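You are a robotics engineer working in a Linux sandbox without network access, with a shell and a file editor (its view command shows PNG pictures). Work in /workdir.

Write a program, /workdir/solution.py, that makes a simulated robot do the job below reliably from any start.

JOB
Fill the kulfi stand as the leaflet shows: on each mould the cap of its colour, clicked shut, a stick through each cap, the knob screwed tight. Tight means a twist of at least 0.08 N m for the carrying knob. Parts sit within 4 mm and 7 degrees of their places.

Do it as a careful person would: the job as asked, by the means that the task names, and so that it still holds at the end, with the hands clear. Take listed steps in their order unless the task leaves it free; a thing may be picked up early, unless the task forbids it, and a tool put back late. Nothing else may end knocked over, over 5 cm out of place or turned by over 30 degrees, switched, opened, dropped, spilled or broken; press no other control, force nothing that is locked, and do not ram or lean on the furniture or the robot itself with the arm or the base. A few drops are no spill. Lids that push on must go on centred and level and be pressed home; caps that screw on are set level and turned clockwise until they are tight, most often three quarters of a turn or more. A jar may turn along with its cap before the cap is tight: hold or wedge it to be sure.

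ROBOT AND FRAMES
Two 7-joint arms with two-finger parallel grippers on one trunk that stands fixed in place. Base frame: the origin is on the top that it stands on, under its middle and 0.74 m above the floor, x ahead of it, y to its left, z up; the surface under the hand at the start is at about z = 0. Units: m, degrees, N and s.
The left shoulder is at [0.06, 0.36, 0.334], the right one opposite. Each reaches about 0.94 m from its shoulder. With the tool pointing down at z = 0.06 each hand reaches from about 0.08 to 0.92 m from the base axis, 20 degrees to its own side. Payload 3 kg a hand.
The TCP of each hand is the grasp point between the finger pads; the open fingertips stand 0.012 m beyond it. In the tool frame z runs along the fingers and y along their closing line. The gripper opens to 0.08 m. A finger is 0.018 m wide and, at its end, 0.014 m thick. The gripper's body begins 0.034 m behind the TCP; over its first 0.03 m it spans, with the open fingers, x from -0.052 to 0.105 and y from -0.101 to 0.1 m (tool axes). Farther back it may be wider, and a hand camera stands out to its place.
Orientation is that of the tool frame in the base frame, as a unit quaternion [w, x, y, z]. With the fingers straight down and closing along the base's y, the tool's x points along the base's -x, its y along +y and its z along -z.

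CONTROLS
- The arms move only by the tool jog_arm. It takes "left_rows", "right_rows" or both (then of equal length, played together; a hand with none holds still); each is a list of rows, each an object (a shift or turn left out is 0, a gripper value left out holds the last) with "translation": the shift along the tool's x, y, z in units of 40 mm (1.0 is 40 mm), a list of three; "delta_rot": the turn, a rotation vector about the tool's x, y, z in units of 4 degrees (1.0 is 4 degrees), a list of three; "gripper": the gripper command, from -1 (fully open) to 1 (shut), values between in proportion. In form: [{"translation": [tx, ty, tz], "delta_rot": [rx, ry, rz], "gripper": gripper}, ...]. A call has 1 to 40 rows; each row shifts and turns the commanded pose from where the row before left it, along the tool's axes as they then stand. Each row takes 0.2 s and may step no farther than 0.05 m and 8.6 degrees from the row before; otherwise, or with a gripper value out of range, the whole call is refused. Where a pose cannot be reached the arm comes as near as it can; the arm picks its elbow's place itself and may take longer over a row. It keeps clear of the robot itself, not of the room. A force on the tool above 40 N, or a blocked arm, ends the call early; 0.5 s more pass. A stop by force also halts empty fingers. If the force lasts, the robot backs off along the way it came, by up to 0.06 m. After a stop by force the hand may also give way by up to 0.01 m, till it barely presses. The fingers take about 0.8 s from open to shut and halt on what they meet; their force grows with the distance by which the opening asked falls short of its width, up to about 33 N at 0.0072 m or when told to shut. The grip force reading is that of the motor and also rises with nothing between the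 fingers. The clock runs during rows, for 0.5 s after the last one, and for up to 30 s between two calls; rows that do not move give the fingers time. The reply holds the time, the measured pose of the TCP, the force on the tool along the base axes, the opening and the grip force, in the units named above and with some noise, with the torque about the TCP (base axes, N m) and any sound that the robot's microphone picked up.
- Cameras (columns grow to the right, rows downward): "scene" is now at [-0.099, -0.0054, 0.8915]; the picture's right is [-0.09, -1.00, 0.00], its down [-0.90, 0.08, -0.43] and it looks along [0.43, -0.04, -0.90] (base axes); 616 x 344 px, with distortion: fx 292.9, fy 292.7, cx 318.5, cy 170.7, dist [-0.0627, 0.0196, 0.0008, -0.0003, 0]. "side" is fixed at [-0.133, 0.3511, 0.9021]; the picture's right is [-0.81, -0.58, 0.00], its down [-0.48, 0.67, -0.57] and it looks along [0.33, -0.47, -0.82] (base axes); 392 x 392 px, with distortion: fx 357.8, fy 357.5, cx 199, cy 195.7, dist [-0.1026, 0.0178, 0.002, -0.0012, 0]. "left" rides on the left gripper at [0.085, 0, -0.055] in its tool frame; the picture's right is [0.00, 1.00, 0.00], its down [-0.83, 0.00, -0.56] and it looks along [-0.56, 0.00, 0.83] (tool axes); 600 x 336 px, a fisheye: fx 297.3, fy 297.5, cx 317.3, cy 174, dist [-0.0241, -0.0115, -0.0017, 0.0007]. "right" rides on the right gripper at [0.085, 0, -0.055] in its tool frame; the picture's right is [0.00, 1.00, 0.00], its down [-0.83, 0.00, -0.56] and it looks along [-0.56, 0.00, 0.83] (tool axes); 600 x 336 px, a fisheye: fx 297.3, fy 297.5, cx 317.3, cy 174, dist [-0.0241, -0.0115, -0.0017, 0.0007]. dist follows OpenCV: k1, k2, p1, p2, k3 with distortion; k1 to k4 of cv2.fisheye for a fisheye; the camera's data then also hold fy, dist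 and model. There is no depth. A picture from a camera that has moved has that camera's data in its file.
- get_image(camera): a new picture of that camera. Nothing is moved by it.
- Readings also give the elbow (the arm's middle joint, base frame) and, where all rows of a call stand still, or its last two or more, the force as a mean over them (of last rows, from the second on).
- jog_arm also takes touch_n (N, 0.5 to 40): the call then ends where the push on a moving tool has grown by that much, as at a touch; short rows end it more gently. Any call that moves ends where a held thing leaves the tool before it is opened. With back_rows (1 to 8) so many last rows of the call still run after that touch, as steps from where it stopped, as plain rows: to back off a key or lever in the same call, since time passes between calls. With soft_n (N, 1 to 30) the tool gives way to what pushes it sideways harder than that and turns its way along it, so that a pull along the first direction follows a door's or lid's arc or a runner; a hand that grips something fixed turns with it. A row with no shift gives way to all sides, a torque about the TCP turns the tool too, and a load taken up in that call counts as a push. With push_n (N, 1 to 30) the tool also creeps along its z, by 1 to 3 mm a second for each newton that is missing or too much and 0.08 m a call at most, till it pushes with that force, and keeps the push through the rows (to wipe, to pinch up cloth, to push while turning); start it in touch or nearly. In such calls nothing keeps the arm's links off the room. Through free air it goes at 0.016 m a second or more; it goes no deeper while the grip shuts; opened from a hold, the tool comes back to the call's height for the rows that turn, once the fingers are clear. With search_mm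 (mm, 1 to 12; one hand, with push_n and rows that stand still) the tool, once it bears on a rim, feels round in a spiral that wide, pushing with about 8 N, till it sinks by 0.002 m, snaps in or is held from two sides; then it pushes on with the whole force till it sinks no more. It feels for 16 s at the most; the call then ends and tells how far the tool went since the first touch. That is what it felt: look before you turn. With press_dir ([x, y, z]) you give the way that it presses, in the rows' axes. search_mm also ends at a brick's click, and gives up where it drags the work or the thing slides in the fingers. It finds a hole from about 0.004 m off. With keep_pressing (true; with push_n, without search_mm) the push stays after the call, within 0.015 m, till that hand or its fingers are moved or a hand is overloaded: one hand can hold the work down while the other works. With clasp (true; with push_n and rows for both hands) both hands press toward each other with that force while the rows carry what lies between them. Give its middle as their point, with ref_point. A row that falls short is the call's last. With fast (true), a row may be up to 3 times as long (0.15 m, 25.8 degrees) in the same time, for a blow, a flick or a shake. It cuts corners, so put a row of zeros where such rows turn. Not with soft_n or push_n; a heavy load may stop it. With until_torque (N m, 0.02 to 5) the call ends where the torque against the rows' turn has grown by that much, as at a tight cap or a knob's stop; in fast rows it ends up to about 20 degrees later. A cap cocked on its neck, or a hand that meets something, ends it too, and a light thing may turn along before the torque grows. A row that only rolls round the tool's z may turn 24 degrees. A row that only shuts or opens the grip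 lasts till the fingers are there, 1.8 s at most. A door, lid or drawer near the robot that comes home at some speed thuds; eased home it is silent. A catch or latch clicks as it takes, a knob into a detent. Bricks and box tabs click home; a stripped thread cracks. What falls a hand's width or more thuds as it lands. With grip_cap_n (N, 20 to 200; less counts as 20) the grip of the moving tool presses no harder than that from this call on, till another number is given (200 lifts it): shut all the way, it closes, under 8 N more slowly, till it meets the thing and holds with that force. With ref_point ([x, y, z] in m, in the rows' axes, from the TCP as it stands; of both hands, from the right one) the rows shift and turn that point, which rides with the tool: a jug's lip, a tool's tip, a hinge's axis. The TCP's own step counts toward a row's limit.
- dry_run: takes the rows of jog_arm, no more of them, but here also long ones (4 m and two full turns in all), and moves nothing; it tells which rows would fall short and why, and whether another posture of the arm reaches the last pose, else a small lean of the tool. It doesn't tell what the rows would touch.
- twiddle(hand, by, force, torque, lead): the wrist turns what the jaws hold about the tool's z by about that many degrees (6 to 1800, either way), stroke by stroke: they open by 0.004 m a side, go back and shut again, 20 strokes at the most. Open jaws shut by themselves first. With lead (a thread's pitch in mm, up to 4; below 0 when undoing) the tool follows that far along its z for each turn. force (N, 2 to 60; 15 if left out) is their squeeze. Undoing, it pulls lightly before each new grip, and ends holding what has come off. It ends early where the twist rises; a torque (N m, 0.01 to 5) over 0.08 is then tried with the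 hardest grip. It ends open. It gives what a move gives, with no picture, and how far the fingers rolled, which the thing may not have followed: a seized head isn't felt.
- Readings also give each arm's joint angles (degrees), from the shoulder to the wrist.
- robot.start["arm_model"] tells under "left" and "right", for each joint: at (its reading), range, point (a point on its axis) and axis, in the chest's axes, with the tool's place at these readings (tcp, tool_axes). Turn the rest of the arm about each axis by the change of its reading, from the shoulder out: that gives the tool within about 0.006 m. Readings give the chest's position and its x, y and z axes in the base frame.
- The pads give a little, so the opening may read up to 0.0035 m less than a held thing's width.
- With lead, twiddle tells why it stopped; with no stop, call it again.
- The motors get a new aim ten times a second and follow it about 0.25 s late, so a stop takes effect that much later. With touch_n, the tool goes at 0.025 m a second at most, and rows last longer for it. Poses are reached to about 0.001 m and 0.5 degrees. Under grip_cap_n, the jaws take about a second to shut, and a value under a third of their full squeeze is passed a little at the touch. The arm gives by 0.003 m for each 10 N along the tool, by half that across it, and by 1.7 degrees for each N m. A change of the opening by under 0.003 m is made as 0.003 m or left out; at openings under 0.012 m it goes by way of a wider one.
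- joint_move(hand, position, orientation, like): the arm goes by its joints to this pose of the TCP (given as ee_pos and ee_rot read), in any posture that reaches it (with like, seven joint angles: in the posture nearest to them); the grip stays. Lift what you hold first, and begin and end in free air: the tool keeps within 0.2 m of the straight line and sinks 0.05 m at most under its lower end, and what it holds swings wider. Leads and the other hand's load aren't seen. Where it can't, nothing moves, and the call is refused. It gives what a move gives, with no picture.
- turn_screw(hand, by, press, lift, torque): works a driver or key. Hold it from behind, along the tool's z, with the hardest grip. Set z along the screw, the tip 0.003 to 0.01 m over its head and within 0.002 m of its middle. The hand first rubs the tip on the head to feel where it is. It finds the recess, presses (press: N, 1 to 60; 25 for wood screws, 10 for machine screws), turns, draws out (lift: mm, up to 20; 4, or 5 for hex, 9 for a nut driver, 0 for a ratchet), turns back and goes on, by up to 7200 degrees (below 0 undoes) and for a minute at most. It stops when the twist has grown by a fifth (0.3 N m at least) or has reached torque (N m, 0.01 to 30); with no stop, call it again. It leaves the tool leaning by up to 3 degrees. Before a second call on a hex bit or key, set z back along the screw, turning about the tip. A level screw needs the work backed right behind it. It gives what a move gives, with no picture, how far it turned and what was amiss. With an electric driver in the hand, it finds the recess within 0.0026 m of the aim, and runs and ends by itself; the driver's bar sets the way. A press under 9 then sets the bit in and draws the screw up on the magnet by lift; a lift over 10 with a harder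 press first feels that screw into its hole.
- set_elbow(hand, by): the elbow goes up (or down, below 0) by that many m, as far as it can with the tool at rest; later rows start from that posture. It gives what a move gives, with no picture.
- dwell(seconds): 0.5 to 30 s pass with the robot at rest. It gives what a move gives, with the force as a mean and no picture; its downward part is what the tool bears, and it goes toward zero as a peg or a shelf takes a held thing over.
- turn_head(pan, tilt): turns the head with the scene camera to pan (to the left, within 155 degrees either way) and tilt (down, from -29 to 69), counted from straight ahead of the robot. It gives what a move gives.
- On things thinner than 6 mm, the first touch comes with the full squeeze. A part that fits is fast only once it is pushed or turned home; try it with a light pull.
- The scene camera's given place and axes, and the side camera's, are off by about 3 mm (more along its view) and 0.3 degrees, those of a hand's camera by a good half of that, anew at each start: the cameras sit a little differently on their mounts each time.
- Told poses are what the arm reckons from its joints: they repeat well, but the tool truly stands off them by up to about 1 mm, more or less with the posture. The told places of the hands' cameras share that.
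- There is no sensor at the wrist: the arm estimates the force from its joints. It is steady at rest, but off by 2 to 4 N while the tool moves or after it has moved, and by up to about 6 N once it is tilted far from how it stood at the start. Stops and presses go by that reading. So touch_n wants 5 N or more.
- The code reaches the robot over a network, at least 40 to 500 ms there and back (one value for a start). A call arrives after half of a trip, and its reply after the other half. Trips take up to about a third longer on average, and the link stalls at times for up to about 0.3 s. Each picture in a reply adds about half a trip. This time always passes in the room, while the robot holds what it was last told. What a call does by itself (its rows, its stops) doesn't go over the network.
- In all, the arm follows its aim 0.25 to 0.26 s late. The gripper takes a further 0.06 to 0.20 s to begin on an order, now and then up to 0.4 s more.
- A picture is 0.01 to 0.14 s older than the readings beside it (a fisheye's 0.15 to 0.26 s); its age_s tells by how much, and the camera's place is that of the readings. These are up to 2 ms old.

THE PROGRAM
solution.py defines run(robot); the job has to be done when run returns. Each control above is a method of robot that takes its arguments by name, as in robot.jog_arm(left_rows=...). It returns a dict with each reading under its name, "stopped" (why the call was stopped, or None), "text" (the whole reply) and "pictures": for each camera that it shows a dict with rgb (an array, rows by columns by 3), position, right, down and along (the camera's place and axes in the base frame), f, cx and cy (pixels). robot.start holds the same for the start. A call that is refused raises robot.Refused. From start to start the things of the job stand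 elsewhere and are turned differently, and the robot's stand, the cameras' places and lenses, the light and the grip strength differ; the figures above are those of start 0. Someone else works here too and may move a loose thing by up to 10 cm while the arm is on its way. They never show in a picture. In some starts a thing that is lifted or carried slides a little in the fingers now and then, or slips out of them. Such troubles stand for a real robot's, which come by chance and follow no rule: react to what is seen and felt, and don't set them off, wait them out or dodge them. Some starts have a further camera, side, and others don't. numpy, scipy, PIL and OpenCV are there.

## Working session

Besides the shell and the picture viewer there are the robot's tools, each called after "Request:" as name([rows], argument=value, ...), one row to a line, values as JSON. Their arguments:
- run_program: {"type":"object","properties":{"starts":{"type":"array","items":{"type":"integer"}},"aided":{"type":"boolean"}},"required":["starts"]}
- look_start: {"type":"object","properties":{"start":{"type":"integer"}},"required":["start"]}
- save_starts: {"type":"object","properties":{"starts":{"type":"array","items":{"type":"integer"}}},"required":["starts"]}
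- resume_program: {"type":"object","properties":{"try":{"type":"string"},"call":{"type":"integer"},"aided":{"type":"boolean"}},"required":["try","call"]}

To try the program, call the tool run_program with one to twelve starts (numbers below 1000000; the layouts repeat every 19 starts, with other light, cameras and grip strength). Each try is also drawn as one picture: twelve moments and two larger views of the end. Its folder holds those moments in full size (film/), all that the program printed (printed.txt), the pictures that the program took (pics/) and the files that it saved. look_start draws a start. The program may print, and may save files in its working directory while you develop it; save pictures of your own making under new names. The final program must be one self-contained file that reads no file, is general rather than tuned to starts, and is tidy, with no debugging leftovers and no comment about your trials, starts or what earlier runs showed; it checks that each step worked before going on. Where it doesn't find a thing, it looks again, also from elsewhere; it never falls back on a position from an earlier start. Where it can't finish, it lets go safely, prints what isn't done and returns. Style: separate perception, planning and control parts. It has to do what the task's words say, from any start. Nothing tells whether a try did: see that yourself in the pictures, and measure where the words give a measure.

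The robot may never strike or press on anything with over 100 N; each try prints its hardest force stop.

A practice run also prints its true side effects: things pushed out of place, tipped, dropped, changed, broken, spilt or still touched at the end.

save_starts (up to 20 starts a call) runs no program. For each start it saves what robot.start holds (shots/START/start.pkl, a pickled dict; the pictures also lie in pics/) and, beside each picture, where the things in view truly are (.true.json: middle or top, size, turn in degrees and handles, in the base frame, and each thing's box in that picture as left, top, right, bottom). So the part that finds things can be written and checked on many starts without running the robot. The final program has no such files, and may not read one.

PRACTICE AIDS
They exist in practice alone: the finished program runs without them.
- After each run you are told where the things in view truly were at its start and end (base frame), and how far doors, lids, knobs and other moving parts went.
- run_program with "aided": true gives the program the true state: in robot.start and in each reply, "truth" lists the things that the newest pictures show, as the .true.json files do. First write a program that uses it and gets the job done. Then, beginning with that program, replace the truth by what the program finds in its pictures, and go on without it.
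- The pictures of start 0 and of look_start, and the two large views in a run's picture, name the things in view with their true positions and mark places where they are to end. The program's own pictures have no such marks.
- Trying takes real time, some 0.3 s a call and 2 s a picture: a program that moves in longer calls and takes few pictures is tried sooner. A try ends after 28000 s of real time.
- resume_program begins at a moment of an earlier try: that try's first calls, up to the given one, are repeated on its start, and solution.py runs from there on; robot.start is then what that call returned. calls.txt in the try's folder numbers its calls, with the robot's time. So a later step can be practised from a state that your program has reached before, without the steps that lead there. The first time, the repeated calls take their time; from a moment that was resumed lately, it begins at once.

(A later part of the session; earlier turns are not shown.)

```bash
cd /workdir; f=runs/042_start130/trace.txt; n=$(grep -n "no way to carry" $f | head -1 | cut -d: -f1); sed -n "$((n-16)),$((n+40))p" $f | grep -v "picture\|fit track_held" | cut -c1-170 | head -40; grep -l "no way to carry" runs/0{29,3[0-9],4[0-9]}_start*/printed.txt
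```

```text
      fit track_stand n17 r10 support 0.39 foot [0.3512 0.1223 0.    ] moved [-0.2 -0.   0. ] turn [0.  0.  0.1]
      fit locate n1 r6 support 0.46 foot [0.2882 0.1064 0.09  ] moved [-0.9 -0.3  0. ] turn [0. 0. 0.]
== green-cap
218 t401.0 l jog t_rows=3 [0.2896 0.1057 0.3108] [13.6 -0. ] F[-1.  -0.4  0.8] w0.023 q[63,-37,-14,156,-10,61,70]  
219 t405.1 l joi  [ 0.2899 -0.1355  0.3097] [-135.1    0.2] F[ 0.5 -0.4  3.3] w0.023 q[13,2,52,120,-2,59,-69] 11.8 
220 t406.7 l jog t_rows=4 [ 0.2401 -0.1842  0.2195] [-135.    0.] F[-0.2 -0.5  3.7] w0.023 q[24,18,50,120,-18,50,-50]  
221 t408.0 l jog t_rows=1 [ 0.2401 -0.184   0.2196] [-135.    0.] F[-0.3 -0.7  3.4] w0.0683 q[24,18,50,120,-18,49,-51]  
222 t408.9 l jog t_rows=1 [ 0.2401 -0.184   0.2197] [-135.    0.] F[-0.3 -0.7  3.5] w0.0683 q[24,18,50,120,-18,49,-51]  
      fit track_part n1 r10 support 0.59 foot [ 0.2424 -0.1824  0.004 ] moved [-1.6  2.4  0. ] turn [0. 0. 0.]
225 t417.6 l jog t_rows=6 ouch_n=7.0 [ 0.2426 -0.1828  0.0579] [-135.    0.] F[-1.  -1.   3.6] w0.0683 q[36,37,34,119,-37,34,-39]  
      fit track_part n1 r10 support 0.30 foot [ 0.2429 -0.1832  0.004 ] moved [0.8 0.5 0. ] turn [0. 0. 0.]
228 t421.6 l jog t_rows=2 ouch_n=7.0 [ 0.243  -0.1834  0.0186] [-135.    0.] F[-2.6 -1.   4.3] w0.0683 q[39,42,30,117,-40,31,-37]  
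229 t423.5 l jog t_rows=1 [ 0.2431 -0.1834  0.0181] [-135.    0.] F[-2.8 -0.8  4. ] w0.0493 q[39,42,30,117,-40,31,-37]  
230 t425.4 l jog t_rows=6 [ 0.2431 -0.1829  0.1989] [-135.    0.] F[0.9 0.7 2.4] w0.0493 q[25,20,48,121,-21,47,-50]  
!! there is no way to carry the cap
231 t430.7 l jog t_rows=21 [0.4579 0.3956 0.1994] [-143.8   -0. ] F[-2.2 -0.1  0.2] w0.0493 q[-24,-13,20,155,7,38,-154]  
      truth: green mould cap [0.242, -0.184, 0.016] -> [0.458, 0.395, 0.196] tilt 0 yaw -93.0
      held cap by [-2.  -0.1  1.9] turn 0.6 foot in tool [-1.6 -0.1 16. ]
234 t438.6 l jog t_rows=5 ouch_n=7.0 [0.4595 0.397  0.07  ] [-143.7   -1.2] F[0.1 0.1 1.8] w0.0493 q[-24,11,16,154,-9,16,-143]  
235 t441.0 l jog t_rows=2 ouch_n=7.0 [0.4594 0.3971 0.028 ] [-143.7   -1.2] F[-0.3 -1.   2.8] w0.0493 q[-19,20,10,152,-16,9,-138]  
236 t443.3 l jog t_rows=8 ouch_n=7.0 [0.4596 0.397  0.0182] [-143.6   -1.1] F[ 0.1 -3.1  3.2] w0.0493 q[-17,22,8,152,-18,8,-136]  ["stopped in row 8 (left hand): the forc
237 t444.4 l jog t_rows=1 [0.4596 0.397  0.0181] [-143.6   -1.1] F[ 0.1 -3.1  3.2] w0.0683 q[-17,22,8,152,-18,8,-136]  
238 t446.6 l jog t_rows=7 [0.4598 0.3975 0.2207] [-143.6   -1. ] F[-1.9 -1.   2.1] w0.0683 q[-24,-16,20,153,8,43,-155]  
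239 t448.0 l jog t_rows=3 [0.4598 0.3979 0.3104] [-143.6   -1.1] F[-1.3  0.1  1.2] w0.0683 q[-25,-25,18,146,9,59,-157]  
240 t453.2 l joi  [0.3499 0.1201 0.3199] [ 0.2 28.9] F[ 0.3 -0.5  3. ] w0.0683 q[34,-14,-2,134,14,85,28] 2.2 
      truth: green mould cap [0.458, 0.395, 0.196] -> [0.459, 0.396, 0.016] tilt 0 yaw -93.0
243 t456.5 l joi  [0.2498 0.2601 0.32  ] [-0.1 28.8] F[-1.2 -0.2  1.3] w0.0683 q[16,-43,2,157,10,94,15] 0.4 
246 t459.6 l joi  [0.3502 0.3802 0.3195] [ 0.1 28.9] F[-1.7 -0.1  1.8] w0.0683 q[-5,-26,1,144,-1,90,-3] 0.4 
249 t463.4 l joi  [0.3352 0.5471 0.4844] [  1.2 -12.2] F[-0.7 -1.6  1.5] w0.0683 q[-6,-50,-23,138,-8,80,-20] 0.8 
250 t465.6 l joi  [0.209  0.7927 0.3849] [18.3 -8.2] F[0.5 0.4 0.7] w0.0683 q[-1,-24,-70,118,1,85,-46] 0.7 
251 t469.3 r joi  [ 0.3504 -0.3798  0.3201] [-0.2 29.2] F[-1.3 -0.6  0.3] w0.0641 q[-4,-26,1,144,-1,91,-3] 0.5 
254 t472.3 r joi  [ 0.2501 -0.2603  0.3202] [ 0.1 29. ] F[ 0.6 -1.1  1.7] w0.0641 q[13,-43,5,157,11,94,14] 0.3 
257 t475.8 r joi  [ 0.3499 -0.12    0.3204] [-0.  29.2] F[-1.8  0.7  2. ] w0.0641 q[31,-14,1,134,15,85,27] 1.2 
   survey: Stand(centre=array([0.35 , 0.122]), angle=np.float64(194.0)) white-cap[ 0.236 -0.1  ] pink-cap[ 0.326 -0.084] green-cap[0.458 0.398] purple-cap[ 0.254 -0.268] 
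== green-cap
260 t488.6 r joi  [ 0.4578 -0.4692  0.3912] [-11.1  12.6] F[ 1.1 -1.4  1. ] w0.0641 q[16,-20,-35,126,8,85,-9] 0.8 
261 t490.5 r joi  [ 0.2089 -0.7927  0.3854] [-18.4  -8.1] F[0.7 1.2 1.1] w0.0641 q[0,-25,-70,118,1,85,-46] 0.6 
262 t493.4 l joi  [0.3175 0.5275 0.5285] [ 13.7 -17.2] F[ 0.1 -0.6  2.1] w0.0683 q[-20,-52,-18,137,10,84,-16] 0.3 
263 t495.9 l joi  [0.4582 0.3977 0.3095] [30. -0.] F[-1.8 -1.   3.5] w0.0683 q[-47,-31,39,146,22,61,7] 2.6 
264 t497.2 l jog t_rows=3 [0.4578 0.3975 0.2205] [30. -0.] F[-1.  -0.7  4.2] w0.0683 q[-48,-21,45,153,21,44,9]  
runs/029_start48/printed.txt
runs/033_start6/printed.txt
runs/034_start52/printed.txt
runs/034_start54/printed.txt
runs/034_start6/printed.txt
runs/036_start100/printed.txt
runs/036_start106/printed.txt
runs/040_start118/printed.txt
runs/042_start130/printed.txt
```

```bash
cd /workdir; ls; ls dev | head -100; cat dev/build.sh; wc -l src/*; ls runs | tail -30
```

```text
dev
pics
runs
shots
solution.py
src
src_038
start0
a.png
b.png
build.sh
c1.py
c2.py
cam.py
cap.png
cfg.py
col.pkl
dims.py
dims2.py
dims3.py
e1.py
e10.py
e11.py
e12.py
e13.py
e14.py
e15.py
e16.py
e2.py
e3.py
e4.py
e5.py
e6.py
e7.py
e8.py
e9.py
ed.py
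fall.py
fing.py
fing2.py
harness.py
homes.pkl
k0.png
k1.png
kin.py
knob.png
knobs.pkl
logsheet.py
mont.py
mont0.png
mont12.png
mont18.png
mont2.py
mont6.png
mont_left0.png
mont_left12.png
mont_right0.png
mont_right12.png
mould.png
o1.txt
o2.txt
par0.pkl
pic.py
prof.pkl
res61.pkl
room.pkl
seg.sh
sheet.py
sol.py
src_029
stick.png
sticks.pkl
sum.py
t1.py
t10.py
t11.py
t12.py
t13.py
t14.py
t15.py
t16.py
t17.py
t18.py
t19.py
t2.py
t20.py
t21.py
t22.py
t23.py
t24.py
t25.py
t26.py
t27.py
t28.py
t29.py
t3.py
t30.py
t31.py
t32.py
t33.py
t34.py
t35.py
t36.py
t37.py
t38.py
t39.py
t4.py
t40.py
#!/bin/bash
# usage: build.sh [extra dev files]   (no args: clean final build)
cd /workdir; cat src/[a-z]_*.py "$@" > solution.py; python3 -c "import ast;ast.parse(open('solution.py').read())"
   130 src/a_model.py
   277 src/b_vision.py
   540 src/c_scene.py
   589 src/d_planning.py
   197 src/e_control.py
   403 src/f_job.py
  2136 total
037_start101
037_start102
037_start103
037_start105
037_start106
037_start108
037_start109
038_start110
038_start117
039_start111
039_start112
039_start113
039_start115
039_start116
039_start118
039_start119
039_start120
040_start112
040_start113
040_start118
040_start121
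041_start114
041_start118
041_start124
041_start126
042_start122
042_start123
042_start125
042_start127
042_start130
```

```bash
cd /workdir; dev/build.sh; wc solution.py; awk 'length>124' solution.py | wc -l; cat src/a_model.py src/e_control.py
```

```text
  2136  12942 108141 solution.py
0
"""Fills the kulfi stand as its leaflet shows: moulds, caps, knob, sticks.

The parts of this file: the model of the things, perception, planning, control, and the job.
Lengths are in metres and angles in degrees; places are in the base frame unless told otherwise.
"""
from collections import Counter
from contextlib import suppress
from copy import copy
from dataclasses import dataclass, replace

import cv2
import numpy as np
from scipy.optimize import linear_sum_assignment
from scipy.spatial.transform import Rotation

# ======================================================================================
# Model: the things of the job and the hand
# ======================================================================================

HANDS = ("left", "right")
OTHER = {"left": "right", "right": "left"}
UP = np.array([0.0, 0.0, 1.0])
FINGERTIP = 0.012  # how far the fingers reach beyond the TCP
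FINGER_WIDTH = 0.018
FALLEN, UPSIDE_DOWN = 10.0, 155.0  # the tilts from which a part counts as such

# The leaflet's view from above, counter-clockwise from the ring at the front.
COLOURS = ("yellow", "green", "pink", "white", "purple")


@dataclass(frozen=True)
class Shape:
    """A round solid, as (height, radius) pairs measured from its foot."""
    outline: tuple            # its outer profile, from the bottom up
    circles: tuple            # the rims and colour borders that show in a picture
    flanks: tuple = ()        # the pieces of the outline whose sides show as straight edges
    bore: tuple = (1.0, 0.0)  # hollow from this height up, within this radius

    @property
    def height(self):
        return self.outline[-1][0]

    @property
    def radius(self):
        return max(r for _, r in self.outline)

    def width_at(self, height):
        """What the jaws read when they hold it at that height."""
        return 2 * np.interp(height + np.linspace(-0.008, 0.008, 9), *zip(*self.outline)).max() - 0.0005


MOULD = Shape(outline=((0.0, 0.0125), (0.051, 0.0188), (0.071, 0.021), (0.088, 0.021)),
              circles=((0.088, 0.021), (0.071, 0.021), (0.051, 0.0188), (0.0, 0.0125)),
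              flanks=(0, 1, 2), bore=(0.075, 0.0203))
CAP = Shape(outline=((0.0, 0.025), (0.013, 0.025), (0.0131, 0.008), (0.023, 0.008)),
            circles=((0.0, 0.025), (0.0, 0.0218), (0.013, 0.025), (0.023, 0.008), (0.0131, 0.008), (0.021, 0.0035)),
            flanks=(0, 2), bore=(0.0, 0.0))
KNOB = Shape(outline=((0.0, 0.0076), (0.0155, 0.0076), (0.0203, 0.0164), (0.030, 0.0164), (0.0315, 0.013)),
             circles=((0.0, 0.0076), (0.0203, 0.0165), (0.0305, 0.016)), flanks=(0, 1, 2))
STICK = Shape(outline=((0.0, 0.003), (0.14, 0.003)), circles=((0.0, 0.003), (0.14, 0.003)), flanks=(0,))
STICK_SIDES = replace(STICK, circles=())
STICK_BEVEL = 0.001
HOLDER = Shape(outline=((0.0, 0.01), (0.029, 0.01)), circles=((0.0, 0.01), (0.029, 0.01)), flanks=(0,))
DISC = Shape(outline=((0.0, 0.092), (0.009, 0.092)), circles=((0.0, 0.092), (0.009, 0.092)))
RING = Shape(outline=((0.046, 0.0214), (0.054, 0.0214)),
             circles=((0.046, 0.0214), (0.054, 0.0214), (0.046, 0.0178)), bore=(0.0, 0.0178))
CUP = Shape(outline=((0.009, 0.016), (0.017, 0.016)), circles=((0.017, 0.016), (0.017, 0.0137)), bore=(0.0, 0.0137))
POST = Shape(outline=((0.009, 0.006), (0.135, 0.006), (0.1351, 0.003), (0.147, 0.003)),
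             circles=((0.135, 0.006), (0.147, 0.003)), flanks=(0, 2))
RING_CIRCLE, RING_LEVEL = 0.064, 0.05  # where the rings' middles are: how far from the post, and how high
TRAY_SIZE = np.array([0.315, 0.296])
TRAY_FLOOR, TRAY_RIM = 0.004, 0.012
LEAFLET_WIDTH = 0.44


@dataclass(frozen=True, eq=False)
class Patch:
    """Circles round a part's axis on which it shows its colour, and how that looks against the fingers' grey."""
    heights: tuple
    radius: float
    tints: dict           # by colour: log(red / green) and log(yellow / blue)
    lightness: tuple      # the least and the most, as the log of a ratio
    glossy: bool = False  # whether a lamp's gloss can hide the colour


KULFI = Patch((0.088,), 0.008, lightness=(-0.4, 1.0), glossy=True,
              tints={"yellow": (0.18, 0.88), "green": (-0.11, 0.40), "pink": (0.30, 0.10),
                     "white": (0.07, 0.15), "purple": (0.28, -0.20)})
PLASTIC = Patch((0.013,), 0.017, lightness=(-0.6, 1.0),
                tints={"yellow": (0.23, 1.25), "green": (-0.52, 0.32), "pink": (0.59, 0.08),
                       "white": (0.03, 0.05), "purple": (0.43, -0.42)})
BLACK = Patch((0.030,), 0.008, lightness=(-3.0, -0.6), glossy=True, tints={"black": (0.0, 0.0)})
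BAMBOO = Patch(tuple(np.linspace(0.05, 0.13, 9)), 0.0, lightness=(-0.8, 1.0), tints={"bamboo": (0.2, 0.5)})


@dataclass(frozen=True, eq=False)
class Kind:
    """What the parts of one kind share. Heights are measured from the part's foot."""
    name: str
    shape: Shape
    rim: tuple       # (height, radius) of the circle by which it is found from above
    top: Patch       # its colour when it stands
    side: Patch      # its colour when it has fallen
    tilts: tuple     # the tilts at which it comes to rest when it falls
    grasp: float     # where the TCP is when it is held
    handles: tuple   # where the TCP may be when it is held for the other hand to take
    opening: float   # how far the jaws open round it
    seat: float      # how high its foot stands above the table when it is home
    short: float     # how far short of that it may rest when it has just been set on
    ledges: tuple    # the heights above the table of the rims that its foot must pass, from the top down


MOULDS = Kind("mould", MOULD, rim=(0.088, 0.021), top=KULFI, side=replace(PLASTIC, heights=(0.061,), radius=0.02),
              tilts=(83,), grasp=0.079, handles=(0.04, 0.028, 0.016), opening=0.064,
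              seat=0.012, short=0.003, ledges=(0.054, 0.017))
CAPS = Kind("cap", CAP, rim=(0.013, 0.025), top=PLASTIC, side=replace(PLASTIC, heights=(0.007,), radius=0.013),
            tilts=(29, 180), grasp=0.0145, handles=(0.0,), opening=0.068,
            seat=0.090, short=0.005, ledges=(0.100,))
KNOBS = Kind("knob", KNOB, rim=(0.028, 0.016), top=BLACK, side=replace(BLACK, heights=(0.023,), radius=0.007),
             tilts=(62, 180), grasp=0.0245, handles=(0.003,), opening=0.054,
             seat=0.135, short=0.009, ledges=(0.147,))
STICKS = Kind("stick", STICK, rim=(0.029, 0.01), top=BAMBOO, side=BAMBOO,
              tilts=(90,), grasp=0.131, handles=(0.06, 0.04, 0.02), opening=0.028,
              seat=0.016, short=0.006, ledges=(0.113,))
KINDS = (MOULDS, CAPS, KNOBS, STICKS)
BELOW = {CAPS: MOULDS, STICKS: CAPS}

# The job's steps in the leaflet's order: a kind of part, and the colour of its place.
STEPS = ([(MOULDS, colour) for colour in COLOURS] + [(CAPS, colour) for colour in COLOURS] + [(KNOBS, "black")]
         + [(STICKS, colour) for colour in COLOURS])


# ======================================================================================
# Control: one hand's moves, grip and pictures
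# ======================================================================================

FULL_OPENING = 0.08
GUARD = 7.0  # N: the push at which a careful move ends


class Trouble(Exception):
    """A step did not work out."""


class Refusal(Trouble):
    """The robot did not accept a call."""


class Hand:
    """Drives one arm and keeps its latest readings."""

    def __init__(self, robot, side, readings):
        self.robot, self.side, self.readings = robot, side, readings
        self.arm = Arm(robot.start["arm_model"][side], np.array(robot.start["chest position"]))
        self.other = None
        self.mount = CAMERA_MOUNT
        self.held = None       # the part between the fingers, with its body in the tool's axes
        self.width = 0.0       # what the jaws should read on that part
        self.way_out = []      # the corners of the way up from a grasp, while the hand is on it
        self.commanded = None  # the TCP and axes that the arm was last told, where they are known
        self.sounds = []

    def call(self, control, **arguments):
        try:
            reply = getattr(self.robot, control)(**arguments)
        except self.robot.Refused as refusal:
            raise Refusal(f"{control} was refused: {refusal}") from refusal
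        self.readings.update(reply)
        if reply.get("heard"):
            self.sounds.append(str(reply["heard"]))
        return reply

    def reading(self, name):
        return np.array(self.readings[f"{self.side}_{name}"], float)

    @property
    def axes(self):
        return Rotation.from_quat(np.roll(self.reading("ee_rot"), -1)).as_matrix()

    @property
    def pose(self):
        return pose_of(self.reading("ee_pos"), self.axes)

    @property
    def posture(self):
        return self.reading("joint angles")

    @property
    def opening(self):
        return float(self.reading("gripper_width"))

    def jog(self, rows, **options):
        return self.call("jog_arm", **{f"{self.side}_rows": rows}, **options)

    def play(self, poses, **options):
        """Jogs through the poses; tells whether something stopped it."""
        position, axes = self.commanded or (self.pose[:3], self.axes)
        rows = []
        for pose, next_axes in zip(poses, tool_axes(poses)):
            turn = Rotation.from_matrix(axes.T @ next_axes).as_rotvec(degrees=True)
            rows.append({"translation": ((pose[:3] - position) @ axes / 0.04).tolist(),
                         "delta_rot": (turn / 4).tolist()})
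            position, axes = pose[:3], next_axes
        reply = self.jog(rows, **options)
        self.commanded = None if reply["stopped"] or "out of reach" in reply["text"] else (position, axes)
        return bool(reply["stopped"])

    def move(self, goal, step=0.035, turn=0.0, **options):
        """Moves to the pose, turning the way that is nearest to turn; tells whether something stopped it."""
        for _ in range(2):
            start, goal = self.pose, np.array(goal, float)
            goal[3] = start[3] + turn + wrap(goal[3] - start[3] - turn)
            goal[4] = start[4] + wrap(goal[4] - start[4])
            span = goal - start
            count = int(max(1.15 * np.linalg.norm(span[:3]) / step, np.linalg.norm(span[3:]) / 7.0)) + 1
            for poses in np.array_split(self.arm.way(start, goal, count), count // 41 + 1):
                if self.play(poses, **options):
                    return True
            miss = np.linalg.norm(self.pose[:3] - goal[:3])
            if miss < 0.002 and abs(wrap(self.pose[3] - goal[3])) < 1.5:
                return False
            self.commanded, turn = None, 0.0
        if miss > 0.004 or abs(wrap(self.pose[3] - goal[3])) > 3:
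            raise Trouble(f"the {self.side} hand fell short of its aim")
        return False

    def go(self, goal, **options):
        """A move through free air; one that goes down among the things is slow, and a touch ends it."""
        if goal[2] < min(self.pose[2], HOVER_HEIGHT) - 0.01:
            options["touch_n"] = GUARD
        if self.move(goal, **options):
            raise Trouble(f"the {self.side} hand was stopped: {self.readings['stopped']}")

    def rise(self, height):
        if self.pose[2] < height - 0.002:
            self.go(at_height(self.pose, height))

    def leave(self, height=None):
        """Goes up the way that it came, to the height or else to where it hovered."""
        for corner in self.way_out[:-1]:
            if corner[2] > self.pose[2] - 0.01:
                self.go(corner)
        hover, self.way_out = max([HOVER_HEIGHT] + [corner[2] for corner in self.way_out]), []
        self.rise(height or hover)

    def feel_down(self, pose, slowly_from=0.008):
        """Sinks to a little below the pose, ending at a touch; tells whether there was one."""
        if self.pose[2] > pose[2] + slowly_from + 0.002 and self.move(lifted(pose, slowly_from), touch_n=GUARD):
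            return True
        goal = lifted(pose, -0.007)
        rows = int(np.clip((self.pose[2] - goal[2]) / 0.0018, 2, 40))
        return self.play(self.arm.way(self.pose, goal, rows), touch_n=GUARD) or self.pose[2] > goal[2] + 0.002

    def travel(self, posture, space):
        """Takes the posture, by the joints and high above the work."""
        if np.abs(self.posture - posture).max() < 3:
            return
        if self.pose[2] < TRAVEL_HEIGHT - 0.02:
            self.rise(HOVER_HEIGHT)
            self.go(self.arm.at_ease(at_height(self.pose, TRAVEL_HEIGHT)))
        arm = self.arm.among(self.other.arm.capsules(self.other.posture), self.held and self.held.body)
        for variant in range(8):
            hops = plan_travel(arm, self.posture, posture, space, variant)
            if hops:
                with suppress(Refusal):
                    return self.hop(np.array(hops))
        raise Trouble(f"no free way for the {self.side} arm")

    def hop(self, postures):
        _, _, positions, axes = self.arm.frames(postures)
        self.commanded = None
        for like, position, quaternion in zip(postures, positions, Rotation.from_matrix(axes).as_quat()):
            if self.call("joint_move", hand=self.side, position=position.tolist(),
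                         orientation=np.roll(quaternion, 1).tolist(), like=like.tolist())["stopped"]:
                raise Trouble(f"the {self.side} arm was stopped on its way")
        self.commanded = positions[-1], axes[-1]

    def press(self, force, seconds, **options):
        """Presses straight down with that force."""
        self.jog([{}] * round(seconds / 0.2), push_n=force, press_dir=(-UP @ self.axes).tolist(), **options)
        self.commanded = None

    def screw(self, angle, torque):
        """Turns what lies between the jaws down a fine thread; tells whether it has come tight."""
        reply = self.call("twiddle", hand=self.side, by=angle, force=20, torque=torque, lead=1.0)
        self.commanded = None
        return "torque asked" in (reply["stopped"] or "")

    def grip(self, opening):
        self.jog([{"gripper": float(np.clip(1 - 2 * opening / FULL_OPENING, -1, 1))}])

    def seize(self, part, height):
        """Shuts the jaws on a part at that height along it."""
        self.grip(0.0)
        self.held = Part(part.kind, part.colour, in_tool(part.body, self.pose))
        self.width = part.kind.shape.width_at(height)
        self.check_grip()

    def release(self):
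        self.grip(self.held.kind.opening)
        self.held = None

    def is_gripping(self):
        return self.held is not None and abs(self.opening - self.width) < 0.003

    def check_grip(self):
        if not self.is_gripping():
            raise Trouble(f"the {self.held.kind.name} is not between the fingers")

    def held_body(self):
        return self.held.body.moved((self.axes, self.pose[:3]))

    def look_at_held(self):
        """Sees how the part sits between the fingers; gives the view and the part's body."""
        view = self.look()
        self.check_grip()
        body = track_held(view, self.held.body.moved((view.tool, view.tcp)))
        if body is None:
            raise Trouble(f"the held {self.held.kind.name} can't be made out")
        self.held.body = body.moved((view.tool.T, -view.tool.T @ view.tcp))
        return view, body

    def look(self):
        """A picture of the hand's camera, taken at rest."""
        self.call("dwell", seconds=0.5)
        picture = self.call("get_image", camera=self.side)["pictures"][self.side]
        return View(picture, self.reading("ee_pos"), self.opening, self.mount)
```

```bash
cd /workdir; cat src/f_job.py
```

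```text
# ======================================================================================
# The job
# ======================================================================================

SURVEY_PLACES = np.array([[0.39, 0.07, 0.35], [0.29, 0.21, 0.35], [0.39, 0.33, 0.35]])  # of the left hand
SURVEY_SHIFTS = np.array([[0.0, 0.0, 0.0], [-0.04, 0.05, -0.03], [0.03, -0.04, 0.03]])
TIGHT = 0.15  # N m
ATTEMPTS = 6


class Job:
    """Takes the parts to the stand one by one, with one hand at a time."""

    def __init__(self, robot):
        readings = dict(robot.start)
        self.hands = {side: Hand(robot, side, readings) for side in HANDS}
        for side, hand in self.hands.items():
            hand.other = self.hands[OTHER[side]]
            hand.arm = hand.arm.among(hand.other.arm.capsules(PARKED))
        self.arms = {side: hand.arm for side, hand in self.hands.items()}
        self.hand = self.hands["right"]
        self.scene = Scene()
        self.surveys = 0
        self.step = None
        self.tried = []  # the steps, hands and pitches that were tried
        self.sounds = {step: [] for step in STEPS}  # what was heard during each step
        self.faults = dict.fromkeys(STEPS, "not reached")  # the steps that are not done, and why

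    def space(self, without=None):
        scene = self.scene
        return Space(scene.assembly() + scene.loose_bodies(without) + scene.empty_holders, scene.trays, scene.leaflet)

    # ---- looking about

    def get_ready(self):
        for hand in self.hands.values():
            hand.rise(0.34)
            hand.go(np.r_[min(hand.pose[0], 0.42), hand.pose[1:]])
            mount, support = find_mount(hand.look())
            if support > 0.4:
                hand.mount = mount
        self.use("left")

    def use(self, side):
        """Goes on with that hand; the other one is parked, unless it offers a part."""
        self.hand = self.hands[side]
        if not self.hand.other.held:
            self.hand.other.travel(PARKED, self.space())

    def survey(self):
        """Looks over the whole table with both hands, each time from other places."""
        places, views = SURVEY_PLACES + SURVEY_SHIFTS[self.surveys % len(SURVEY_SHIFTS)], []
        self.surveys += 1
        for side in sorted(HANDS, key=lambda side: side != self.hand.side):
            self.use(side)
            for place in places[::-1] if views else places:
                posture = plan_view(self.hand.arm, place * [1, 1 if side == "left" else -1, 1], self.space())
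                if posture is not None:
                    self.hand.travel(posture, self.space())
                    views.append(self.hand.look())
        self.scene.take_survey(views)

    # ---- taking, carrying and setting down

    def plan_for(self, part, aim, body=None, to_offer=False):
        """The best plan for taking a part to the aim, from where it is or else from where that body is."""
        def bias(hand, pitch):
            return 0.8 * (hand != self.hand.side) + 0.7 * self.tried.count((self.step, hand, pitch)) ** 2

        taken = Part(part.kind, part.colour, body) if body else part
        return plan_pick(self.arms, self.space(part), taken, aim, bias, to_offer)

    def approach(self, plan):
        """Brings the plan's hand high over the plan's pose."""
        self.tried.append((self.step, plan.hand, plan.pose[4]))
        self.use(plan.hand)
        self.hand.travel(plan.posture, self.space())
        self.hand.way_out = way_up(plan.pose, plan.sidestep, HOVER_HEIGHT)
        self.hand.go(self.hand.way_out[-1])

    def come_close(self, plan):
        """Goes on down to close over the plan's pose."""
        for corner in way_up(plan.pose, plan.sidestep, HOVER_HEIGHT)[-2:0:-1] + [lifted(plan.pose, CLOSE_OVER)]:
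            self.hand.go(corner)

    def sight(self, part, plan, views):
        """Adds a view of a part to the views, and sets the plan's pose to where the part is now."""
        bearing = part.body.bearing
        views.append(self.hand.look())
        if not self.scene.track_part(views, part):
            raise Trouble(f"the {part.colour} {part.kind.name} is not where it was")
        turn = wrap(part.body.bearing - bearing)
        yaw = plan.pose[3] + (turn if part.fallen and abs(turn) < 25 else 0.0)
        plan.pose = grasp_poses(part.body, plan.height, [yaw], plan.pose[4], self.scene.trays)[0]

    def grasp(self, part, plan):
        """Comes down on a part, looking twice on the way, and shuts the jaws on it."""
        self.approach(plan)
        hand, views = self.hand, []
        hand.grip(part.kind.opening)
        hand.go(lookout(plan, part.body.at(part.kind.rim[0]) if part.standing else plan.pose[:3]))
        self.sight(part, plan, views)
        self.come_close(plan)
        self.sight(part, plan, views)
        if hand.move(plan.pose, touch_n=GUARD) and hand.pose[2] > plan.pose[2] + 0.002:
            raise Trouble(f"the fingers met something beside the {part.colour} {part.kind.name}")
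        if part.ring is not None:
            hand.move(righting(part, plan.pose[None])[0][0], touch_n=GUARD)
        self.scene.take_up(part)
        hand.seize(part, plan.height)

    def pick(self, part, plan):
        """Takes a loose part and lifts it clear of all else."""
        self.grasp(part, plan)
        if part.ring is not None:
            self.hand.go(righting(part, plan.pose[None])[1][0], step=0.004)
        self.hand.leave(carry_height(part.kind))
        self.hand.check_grip()

    def carry(self, aims):
        """Takes the lifted part over the aim that is best to reach; gives that aim."""
        hand, kind, space, options = self.hand, self.hand.held.kind, self.space(), []
        arm = hand.arm.without_margin()
        for aim in aims:
            ends, costs = aim.poses(kind, hand.held.body, space)
            if len(ends):
                goals, costs = plan_carries(arm, hand.posture[None], hand.pose[None], ends, costs, space)
                options.append((costs[0], goals[0], aim))
        cost, goal, aim = min(options, key=lambda option: option[0], default=(np.inf, None, None))
        if not np.isfinite(cost):
            raise Trouble(f"there is no way to carry the {kind.name}")
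        hand.go(at_height(goal, hand.pose[2]), turn=goal[3] - hand.pose[3])
        hand.check_grip()
        return aim

    def set_down(self, aims):
        """Sets the lifted part down at one of the aims."""
        hand, aim = self.hand, self.carry(aims)
        with suppress(Trouble):
            hand.look_at_held()
        hand.check_grip()
        rest = pose_for(hand.held.body, aim.foot, hand.pose[3], aim.tilt)
        hand.go(lifted(rest, CLOSE_OVER + 0.01))
        hand.feel_down(rest)
        body = hand.held_body() if aim.tilt else upright(hand.held.kind.shape, aim.foot, aim.foot[2])
        self.scene.loose.append(replace(hand.held, body=body))
        hand.release()
        hand.leave()

    def lay_back(self, plan):
        """Lays the held part back where that plan took it."""
        self.approach(plan)
        self.come_close(plan)
        self.hand.feel_down(plan.pose)
        self.hand.release()

    def hand_over(self, aim):
        """Holds the part upright between the arms, where the other hand takes it from above."""
        giver, part = self.hand, self.hand.held
        meeting = plan_handover(self.arms, giver.side, part, aim, self.space())
        if meeting is None:
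            raise Trouble(f"there is no way to hand the {part.kind.name} over")
        giver.travel(meeting[0], self.space())
        giver.check_grip()
        self.grasp(replace(part, body=giver.held_body()), meeting[1])
        giver.release()
        self.hand.leave()
        giver.go(backed_off(giver.pose))
        giver.travel(PARKED, self.space())
        self.hand.go(at_height(self.hand.pose, carry_height(part.kind)))
        self.hand.check_grip()

    def take(self, part, aim):
        """Gets a part upright into a hand, a fallen one by way of the other hand; tells whether there was a way."""
        fallen = part.fallen
        plan = self.plan_for(part, aim, to_offer=fallen)
        if plan is None and fallen and part.kind is STICKS:
            part.body = Body(STICK, part.body.at(STICK.height), -part.body.axis)
            plan = self.plan_for(part, aim, to_offer=True)
        if plan is None:
            return False
        self.pick(part, plan)
        try:
            if fallen:
                self.hand_over(aim)
        except Trouble:
            if self.hands[plan.hand].is_gripping():
                self.hand.leave()
                self.lay_back(plan)
            raise
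        return True

    def shift(self, part, suits, as_it_lies=False):
        """Stands or lays a part at a free place that suits; tells whether there was a way."""
        for place in self.scene.free_places(part.kind, part):
            aim = aim_at_rest(place, as_it_lies and part.body)
            plan = suits(place) and self.plan_for(part, aim)
            if plan:
                self.pick(part, plan)
                self.set_down([aim])
                return True
        return False

    def make_way(self, part, aim):
        """For a part that can't be taken to its aim: stands it where it can, or gets it or a neighbour into the open."""
        def distance(point):
            return np.linalg.norm((point - part.body.middle)[:2])

        def in_the_open(place):
            sticks = self.scene.candidates(STICKS, None)
            return distance(place) > 0.05 and all(np.linalg.norm(stick.body.foot - place) > 0.17 for stick in sticks)

        neighbours = [other for other in self.scene.loose
                      if other is not part and other.kind is not STICKS and distance(other.body.foot) < 0.13]
        if not (self.shift(part, lambda place: self.plan_for(part, aim, upright(part.kind.shape, place, place[2])))
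                or part.fallen and part.kind in (CAPS, KNOBS) and self.shift(part, in_the_open, as_it_lies=True)
                or any(self.shift(other, lambda place: distance(place) > 0.15)
                       for other in sorted(neighbours, key=lambda other: distance(other.body.foot)))):
            raise Trouble(f"there is no way to take the {part.colour} {part.kind.name}")

    def fetch(self, kind, colour):
        """Brings a part over its home on the stand."""
        if not self.scene.candidates(kind, colour):
            raise Trouble(f"the {kind.name} is not to be seen")
        aim = aim_at_home(kind, colour, self.scene)
        for _ in range(4):
            for part in self.scene.candidates(kind, colour):
                if self.take(part, aim):
                    self.carry([aim])
                    return
            self.make_way(part, aim)
        raise Trouble(f"the {kind.name} is hemmed in")

    # ---- fitting

    def check_stand(self, view, held=()):
        if not self.scene.track_stand(view, held):
            raise Trouble("the stand is not where it was")

    def line_up(self, colour):
        """Brings the held part's foot close over its place on the stand; gives the pose that has it home."""
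        hand, kind = self.hand, self.hand.held.kind
        for attempt in range(5):
            view, body = hand.look_at_held()
            self.check_stand(view, [body])
            foot, receiver = self.scene.home(kind, colour).foot, self.scene.receiver(kind, colour)
            if receiver and attempt:
                found, support = self.scene.locate(view, receiver, [body])
                if support >= LEAST_SUPPORT:
                    foot[:2] = found.foot[:2]
            home = pose_for(hand.held.body, foot, hand.pose[3])
            if self.space().hand_gap(home[None], kind.opening)[0] < 0.0:
                raise Trouble(f"the {kind.name} has slid so far that the hand has no room at the stand")
            hand.go(lifted(home, waiting_height(kind) - kind.seat))
            if attempt and np.linalg.norm((foot - body.foot)[:2]) < 0.0015:
                break
        return home

    def lower(self, home):
        """Lowers the held part to its home, feeling round where it catches on a rim; tells whether it got there."""
        hand, kind = self.hand, self.hand.held.kind
        for level in (*kind.ledges, kind.seat):
            if hand.held_body().foot[2] < level - 0.003 or not hand.feel_down(lifted(home, level - kind.seat)):
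                continue
            hand.check_grip()
            foot = hand.held_body().foot
            if foot[2] > kind.seat + kind.short and abs(foot[2] - level) < 0.004:
                hand.press(8, 2, search_mm=3)
                hand.check_grip()
                foot = hand.held_body().foot
                home = np.r_[hand.pose[:2], home[2:]]
            if foot[2] <= kind.seat + kind.short or foot[2] > level - 0.003:
                return foot[2] <= kind.seat + kind.short
        return False

    def put_on(self, kind, colour):
        """Brings a part to the stand and lets go of it in its place."""
        self.fetch(kind, colour)
        hand = self.hand
        for _ in range(3):
            home = self.line_up(colour)
            if self.lower(home) or kind is not STICKS and hand.look_at_held()[1].foot[2] <= kind.seat + kind.short:
                foot = hand.held_body().foot
                hand.release()
                self.scene.fitted.append((kind, colour))
                return foot
            hand.rise(home[2] + waiting_height(kind) - kind.seat)
        raise Trouble(f"the {kind.name} did not go into its place")

    def check_home(self, kind, colour, short=0.0):
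        """Looks whether a part is in its home, or at most that far short of it; notes and tells that."""
        view, scene = self.hand.look(), self.scene
        least = LEAST_AT_HOME if (kind, colour) in scene.fitted else SURELY_AT_HOME
        scene.fitted = [step for step in scene.fitted if step != (kind, colour)]
        self.check_stand(view)
        if scene.evidence_at_home(view, kind, colour, short) >= least:
            scene.fitted.append((kind, colour))
        return (kind, colour) in scene.fitted

    def finds_at_home(self, kind, colour):
        """Brings an empty hand over a part's home; tells whether the part is in it."""
        plan = self.plan_for(Part(kind, colour, self.scene.home(kind, colour)), aim_at_home(kind, colour, self.scene))
        if plan is None:
            raise Trouble(f"there is no way to the {kind.name}")
        self.approach(plan)
        self.hand.grip(kind.opening)
        return self.check_home(kind, colour, kind.short)

    def fingertips_onto(self, point, opening):
        """Sets the fingertips on a level top at the point; gives how much higher than that they meet it."""
        top = np.r_[point + FINGERTIP * UP, self.hand.pose[3], 0.0]
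        self.hand.go(lifted(top, 0.01))
        self.hand.grip(opening)
        if not self.hand.feel_down(top):
            raise Trouble("the fingertips met nothing")
        return self.hand.pose[2] - top[2]

    def click_shut(self, foot):
        for _ in range(2):
            self.fingertips_onto(np.r_[foot[:2], CAPS.seat + CAPS.rim[0]], 0.023)
            self.hand.press(30, 2.4)
            if any("snap" in sound for sound in self.hand.sounds):
                return
        raise Trouble("the cap did not click")

    def screw_tight(self, foot):
        self.hand.go([*foot + KNOBS.grasp * UP, self.hand.pose[3], 0.0])
        if not any(self.hand.screw(900, TIGHT) for _ in range(5)):
            raise Trouble("the knob did not come tight")
        if self.fingertips_onto(np.r_[self.hand.pose[:2], KNOBS.seat + KNOB.height], 0.012) > 0.005:
            raise Trouble("the knob has jammed before it was down")

    def take_step(self, kind, colour):
        """Puts a part on, unless it was set on before or has fallen into its home, and makes it fast."""
        if self.scene.stand is None:
            raise Trouble("the stand is not to be seen")
        if ((kind, colour) in self.scene.fitted or self.scene.lacks(kind, colour)) and self.finds_at_home(kind, colour):
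            foot = self.scene.home(kind, colour).foot
        else:
            foot = self.put_on(kind, colour)
        if kind is CAPS:
            self.click_shut(foot)
        if kind is KNOBS:
            self.screw_tight(foot)
        self.hand.leave()
        if not self.check_home(kind, colour):
            raise Trouble(f"the {kind.name} is not to be seen on the stand")

    # ---- the whole

    def let_go(self):
        """Ends with the hands empty and clear; what is held is stood at a free place, or else lowered till it rests."""
        if self.hand.is_gripping():
            with suppress(Trouble):
                self.hand.leave(carry_height(self.hand.held.kind))
                self.use(self.hand.side)
                self.set_down([aim_at_rest(place) for place in self.scene.free_places(self.hand.held.kind)])
        for hand in (self.hand, self.hand.other):
            if hand.is_gripping():
                with suppress(Trouble):
                    hand.move(at_height(hand.pose, TRAY_FLOOR + FINGERTIP), touch_n=GUARD)
            if hand.held:
                hand.release()
            hand.leave()

    def attempt(self, kind, colour):
        """Takes a step; after a trouble it lets go and looks about anew."""
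        self.step = kind, colour
        for hand in self.hands.values():
            hand.sounds = self.sounds[kind, colour]
        try:
            self.take_step(kind, colour)
            del self.faults[kind, colour]
        except Trouble as trouble:
            print(f"{colour} {kind.name}: {trouble}; looking again")
            self.faults[kind, colour] = str(trouble)
            for remedy in (self.let_go, self.survey):
                with suppress(Trouble):
                    remedy()

    def do(self):
        """Takes the leaflet's steps kind by kind; one that fails comes again after the others of its kind."""
        self.get_ready()
        self.survey()
        for kind in KINDS:
            for colour in ATTEMPTS * [colour for step_kind, colour in STEPS if step_kind is kind]:
                if (BELOW.get(kind), colour) in self.faults:
                    self.faults[kind, colour] = f"its {BELOW[kind].name} is not done"
                elif (kind, colour) in self.faults:
                    self.attempt(kind, colour)
        self.hand.travel(PARKED, self.space())


def run(robot):
    job = Job(robot)
    try:
        job.do()
    except Trouble as trouble:
        print(f"Stopped: {trouble}")
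    for (kind, colour), fault in job.faults.items():
        print(f"Not done: {colour} {kind.name} ({fault})")
```

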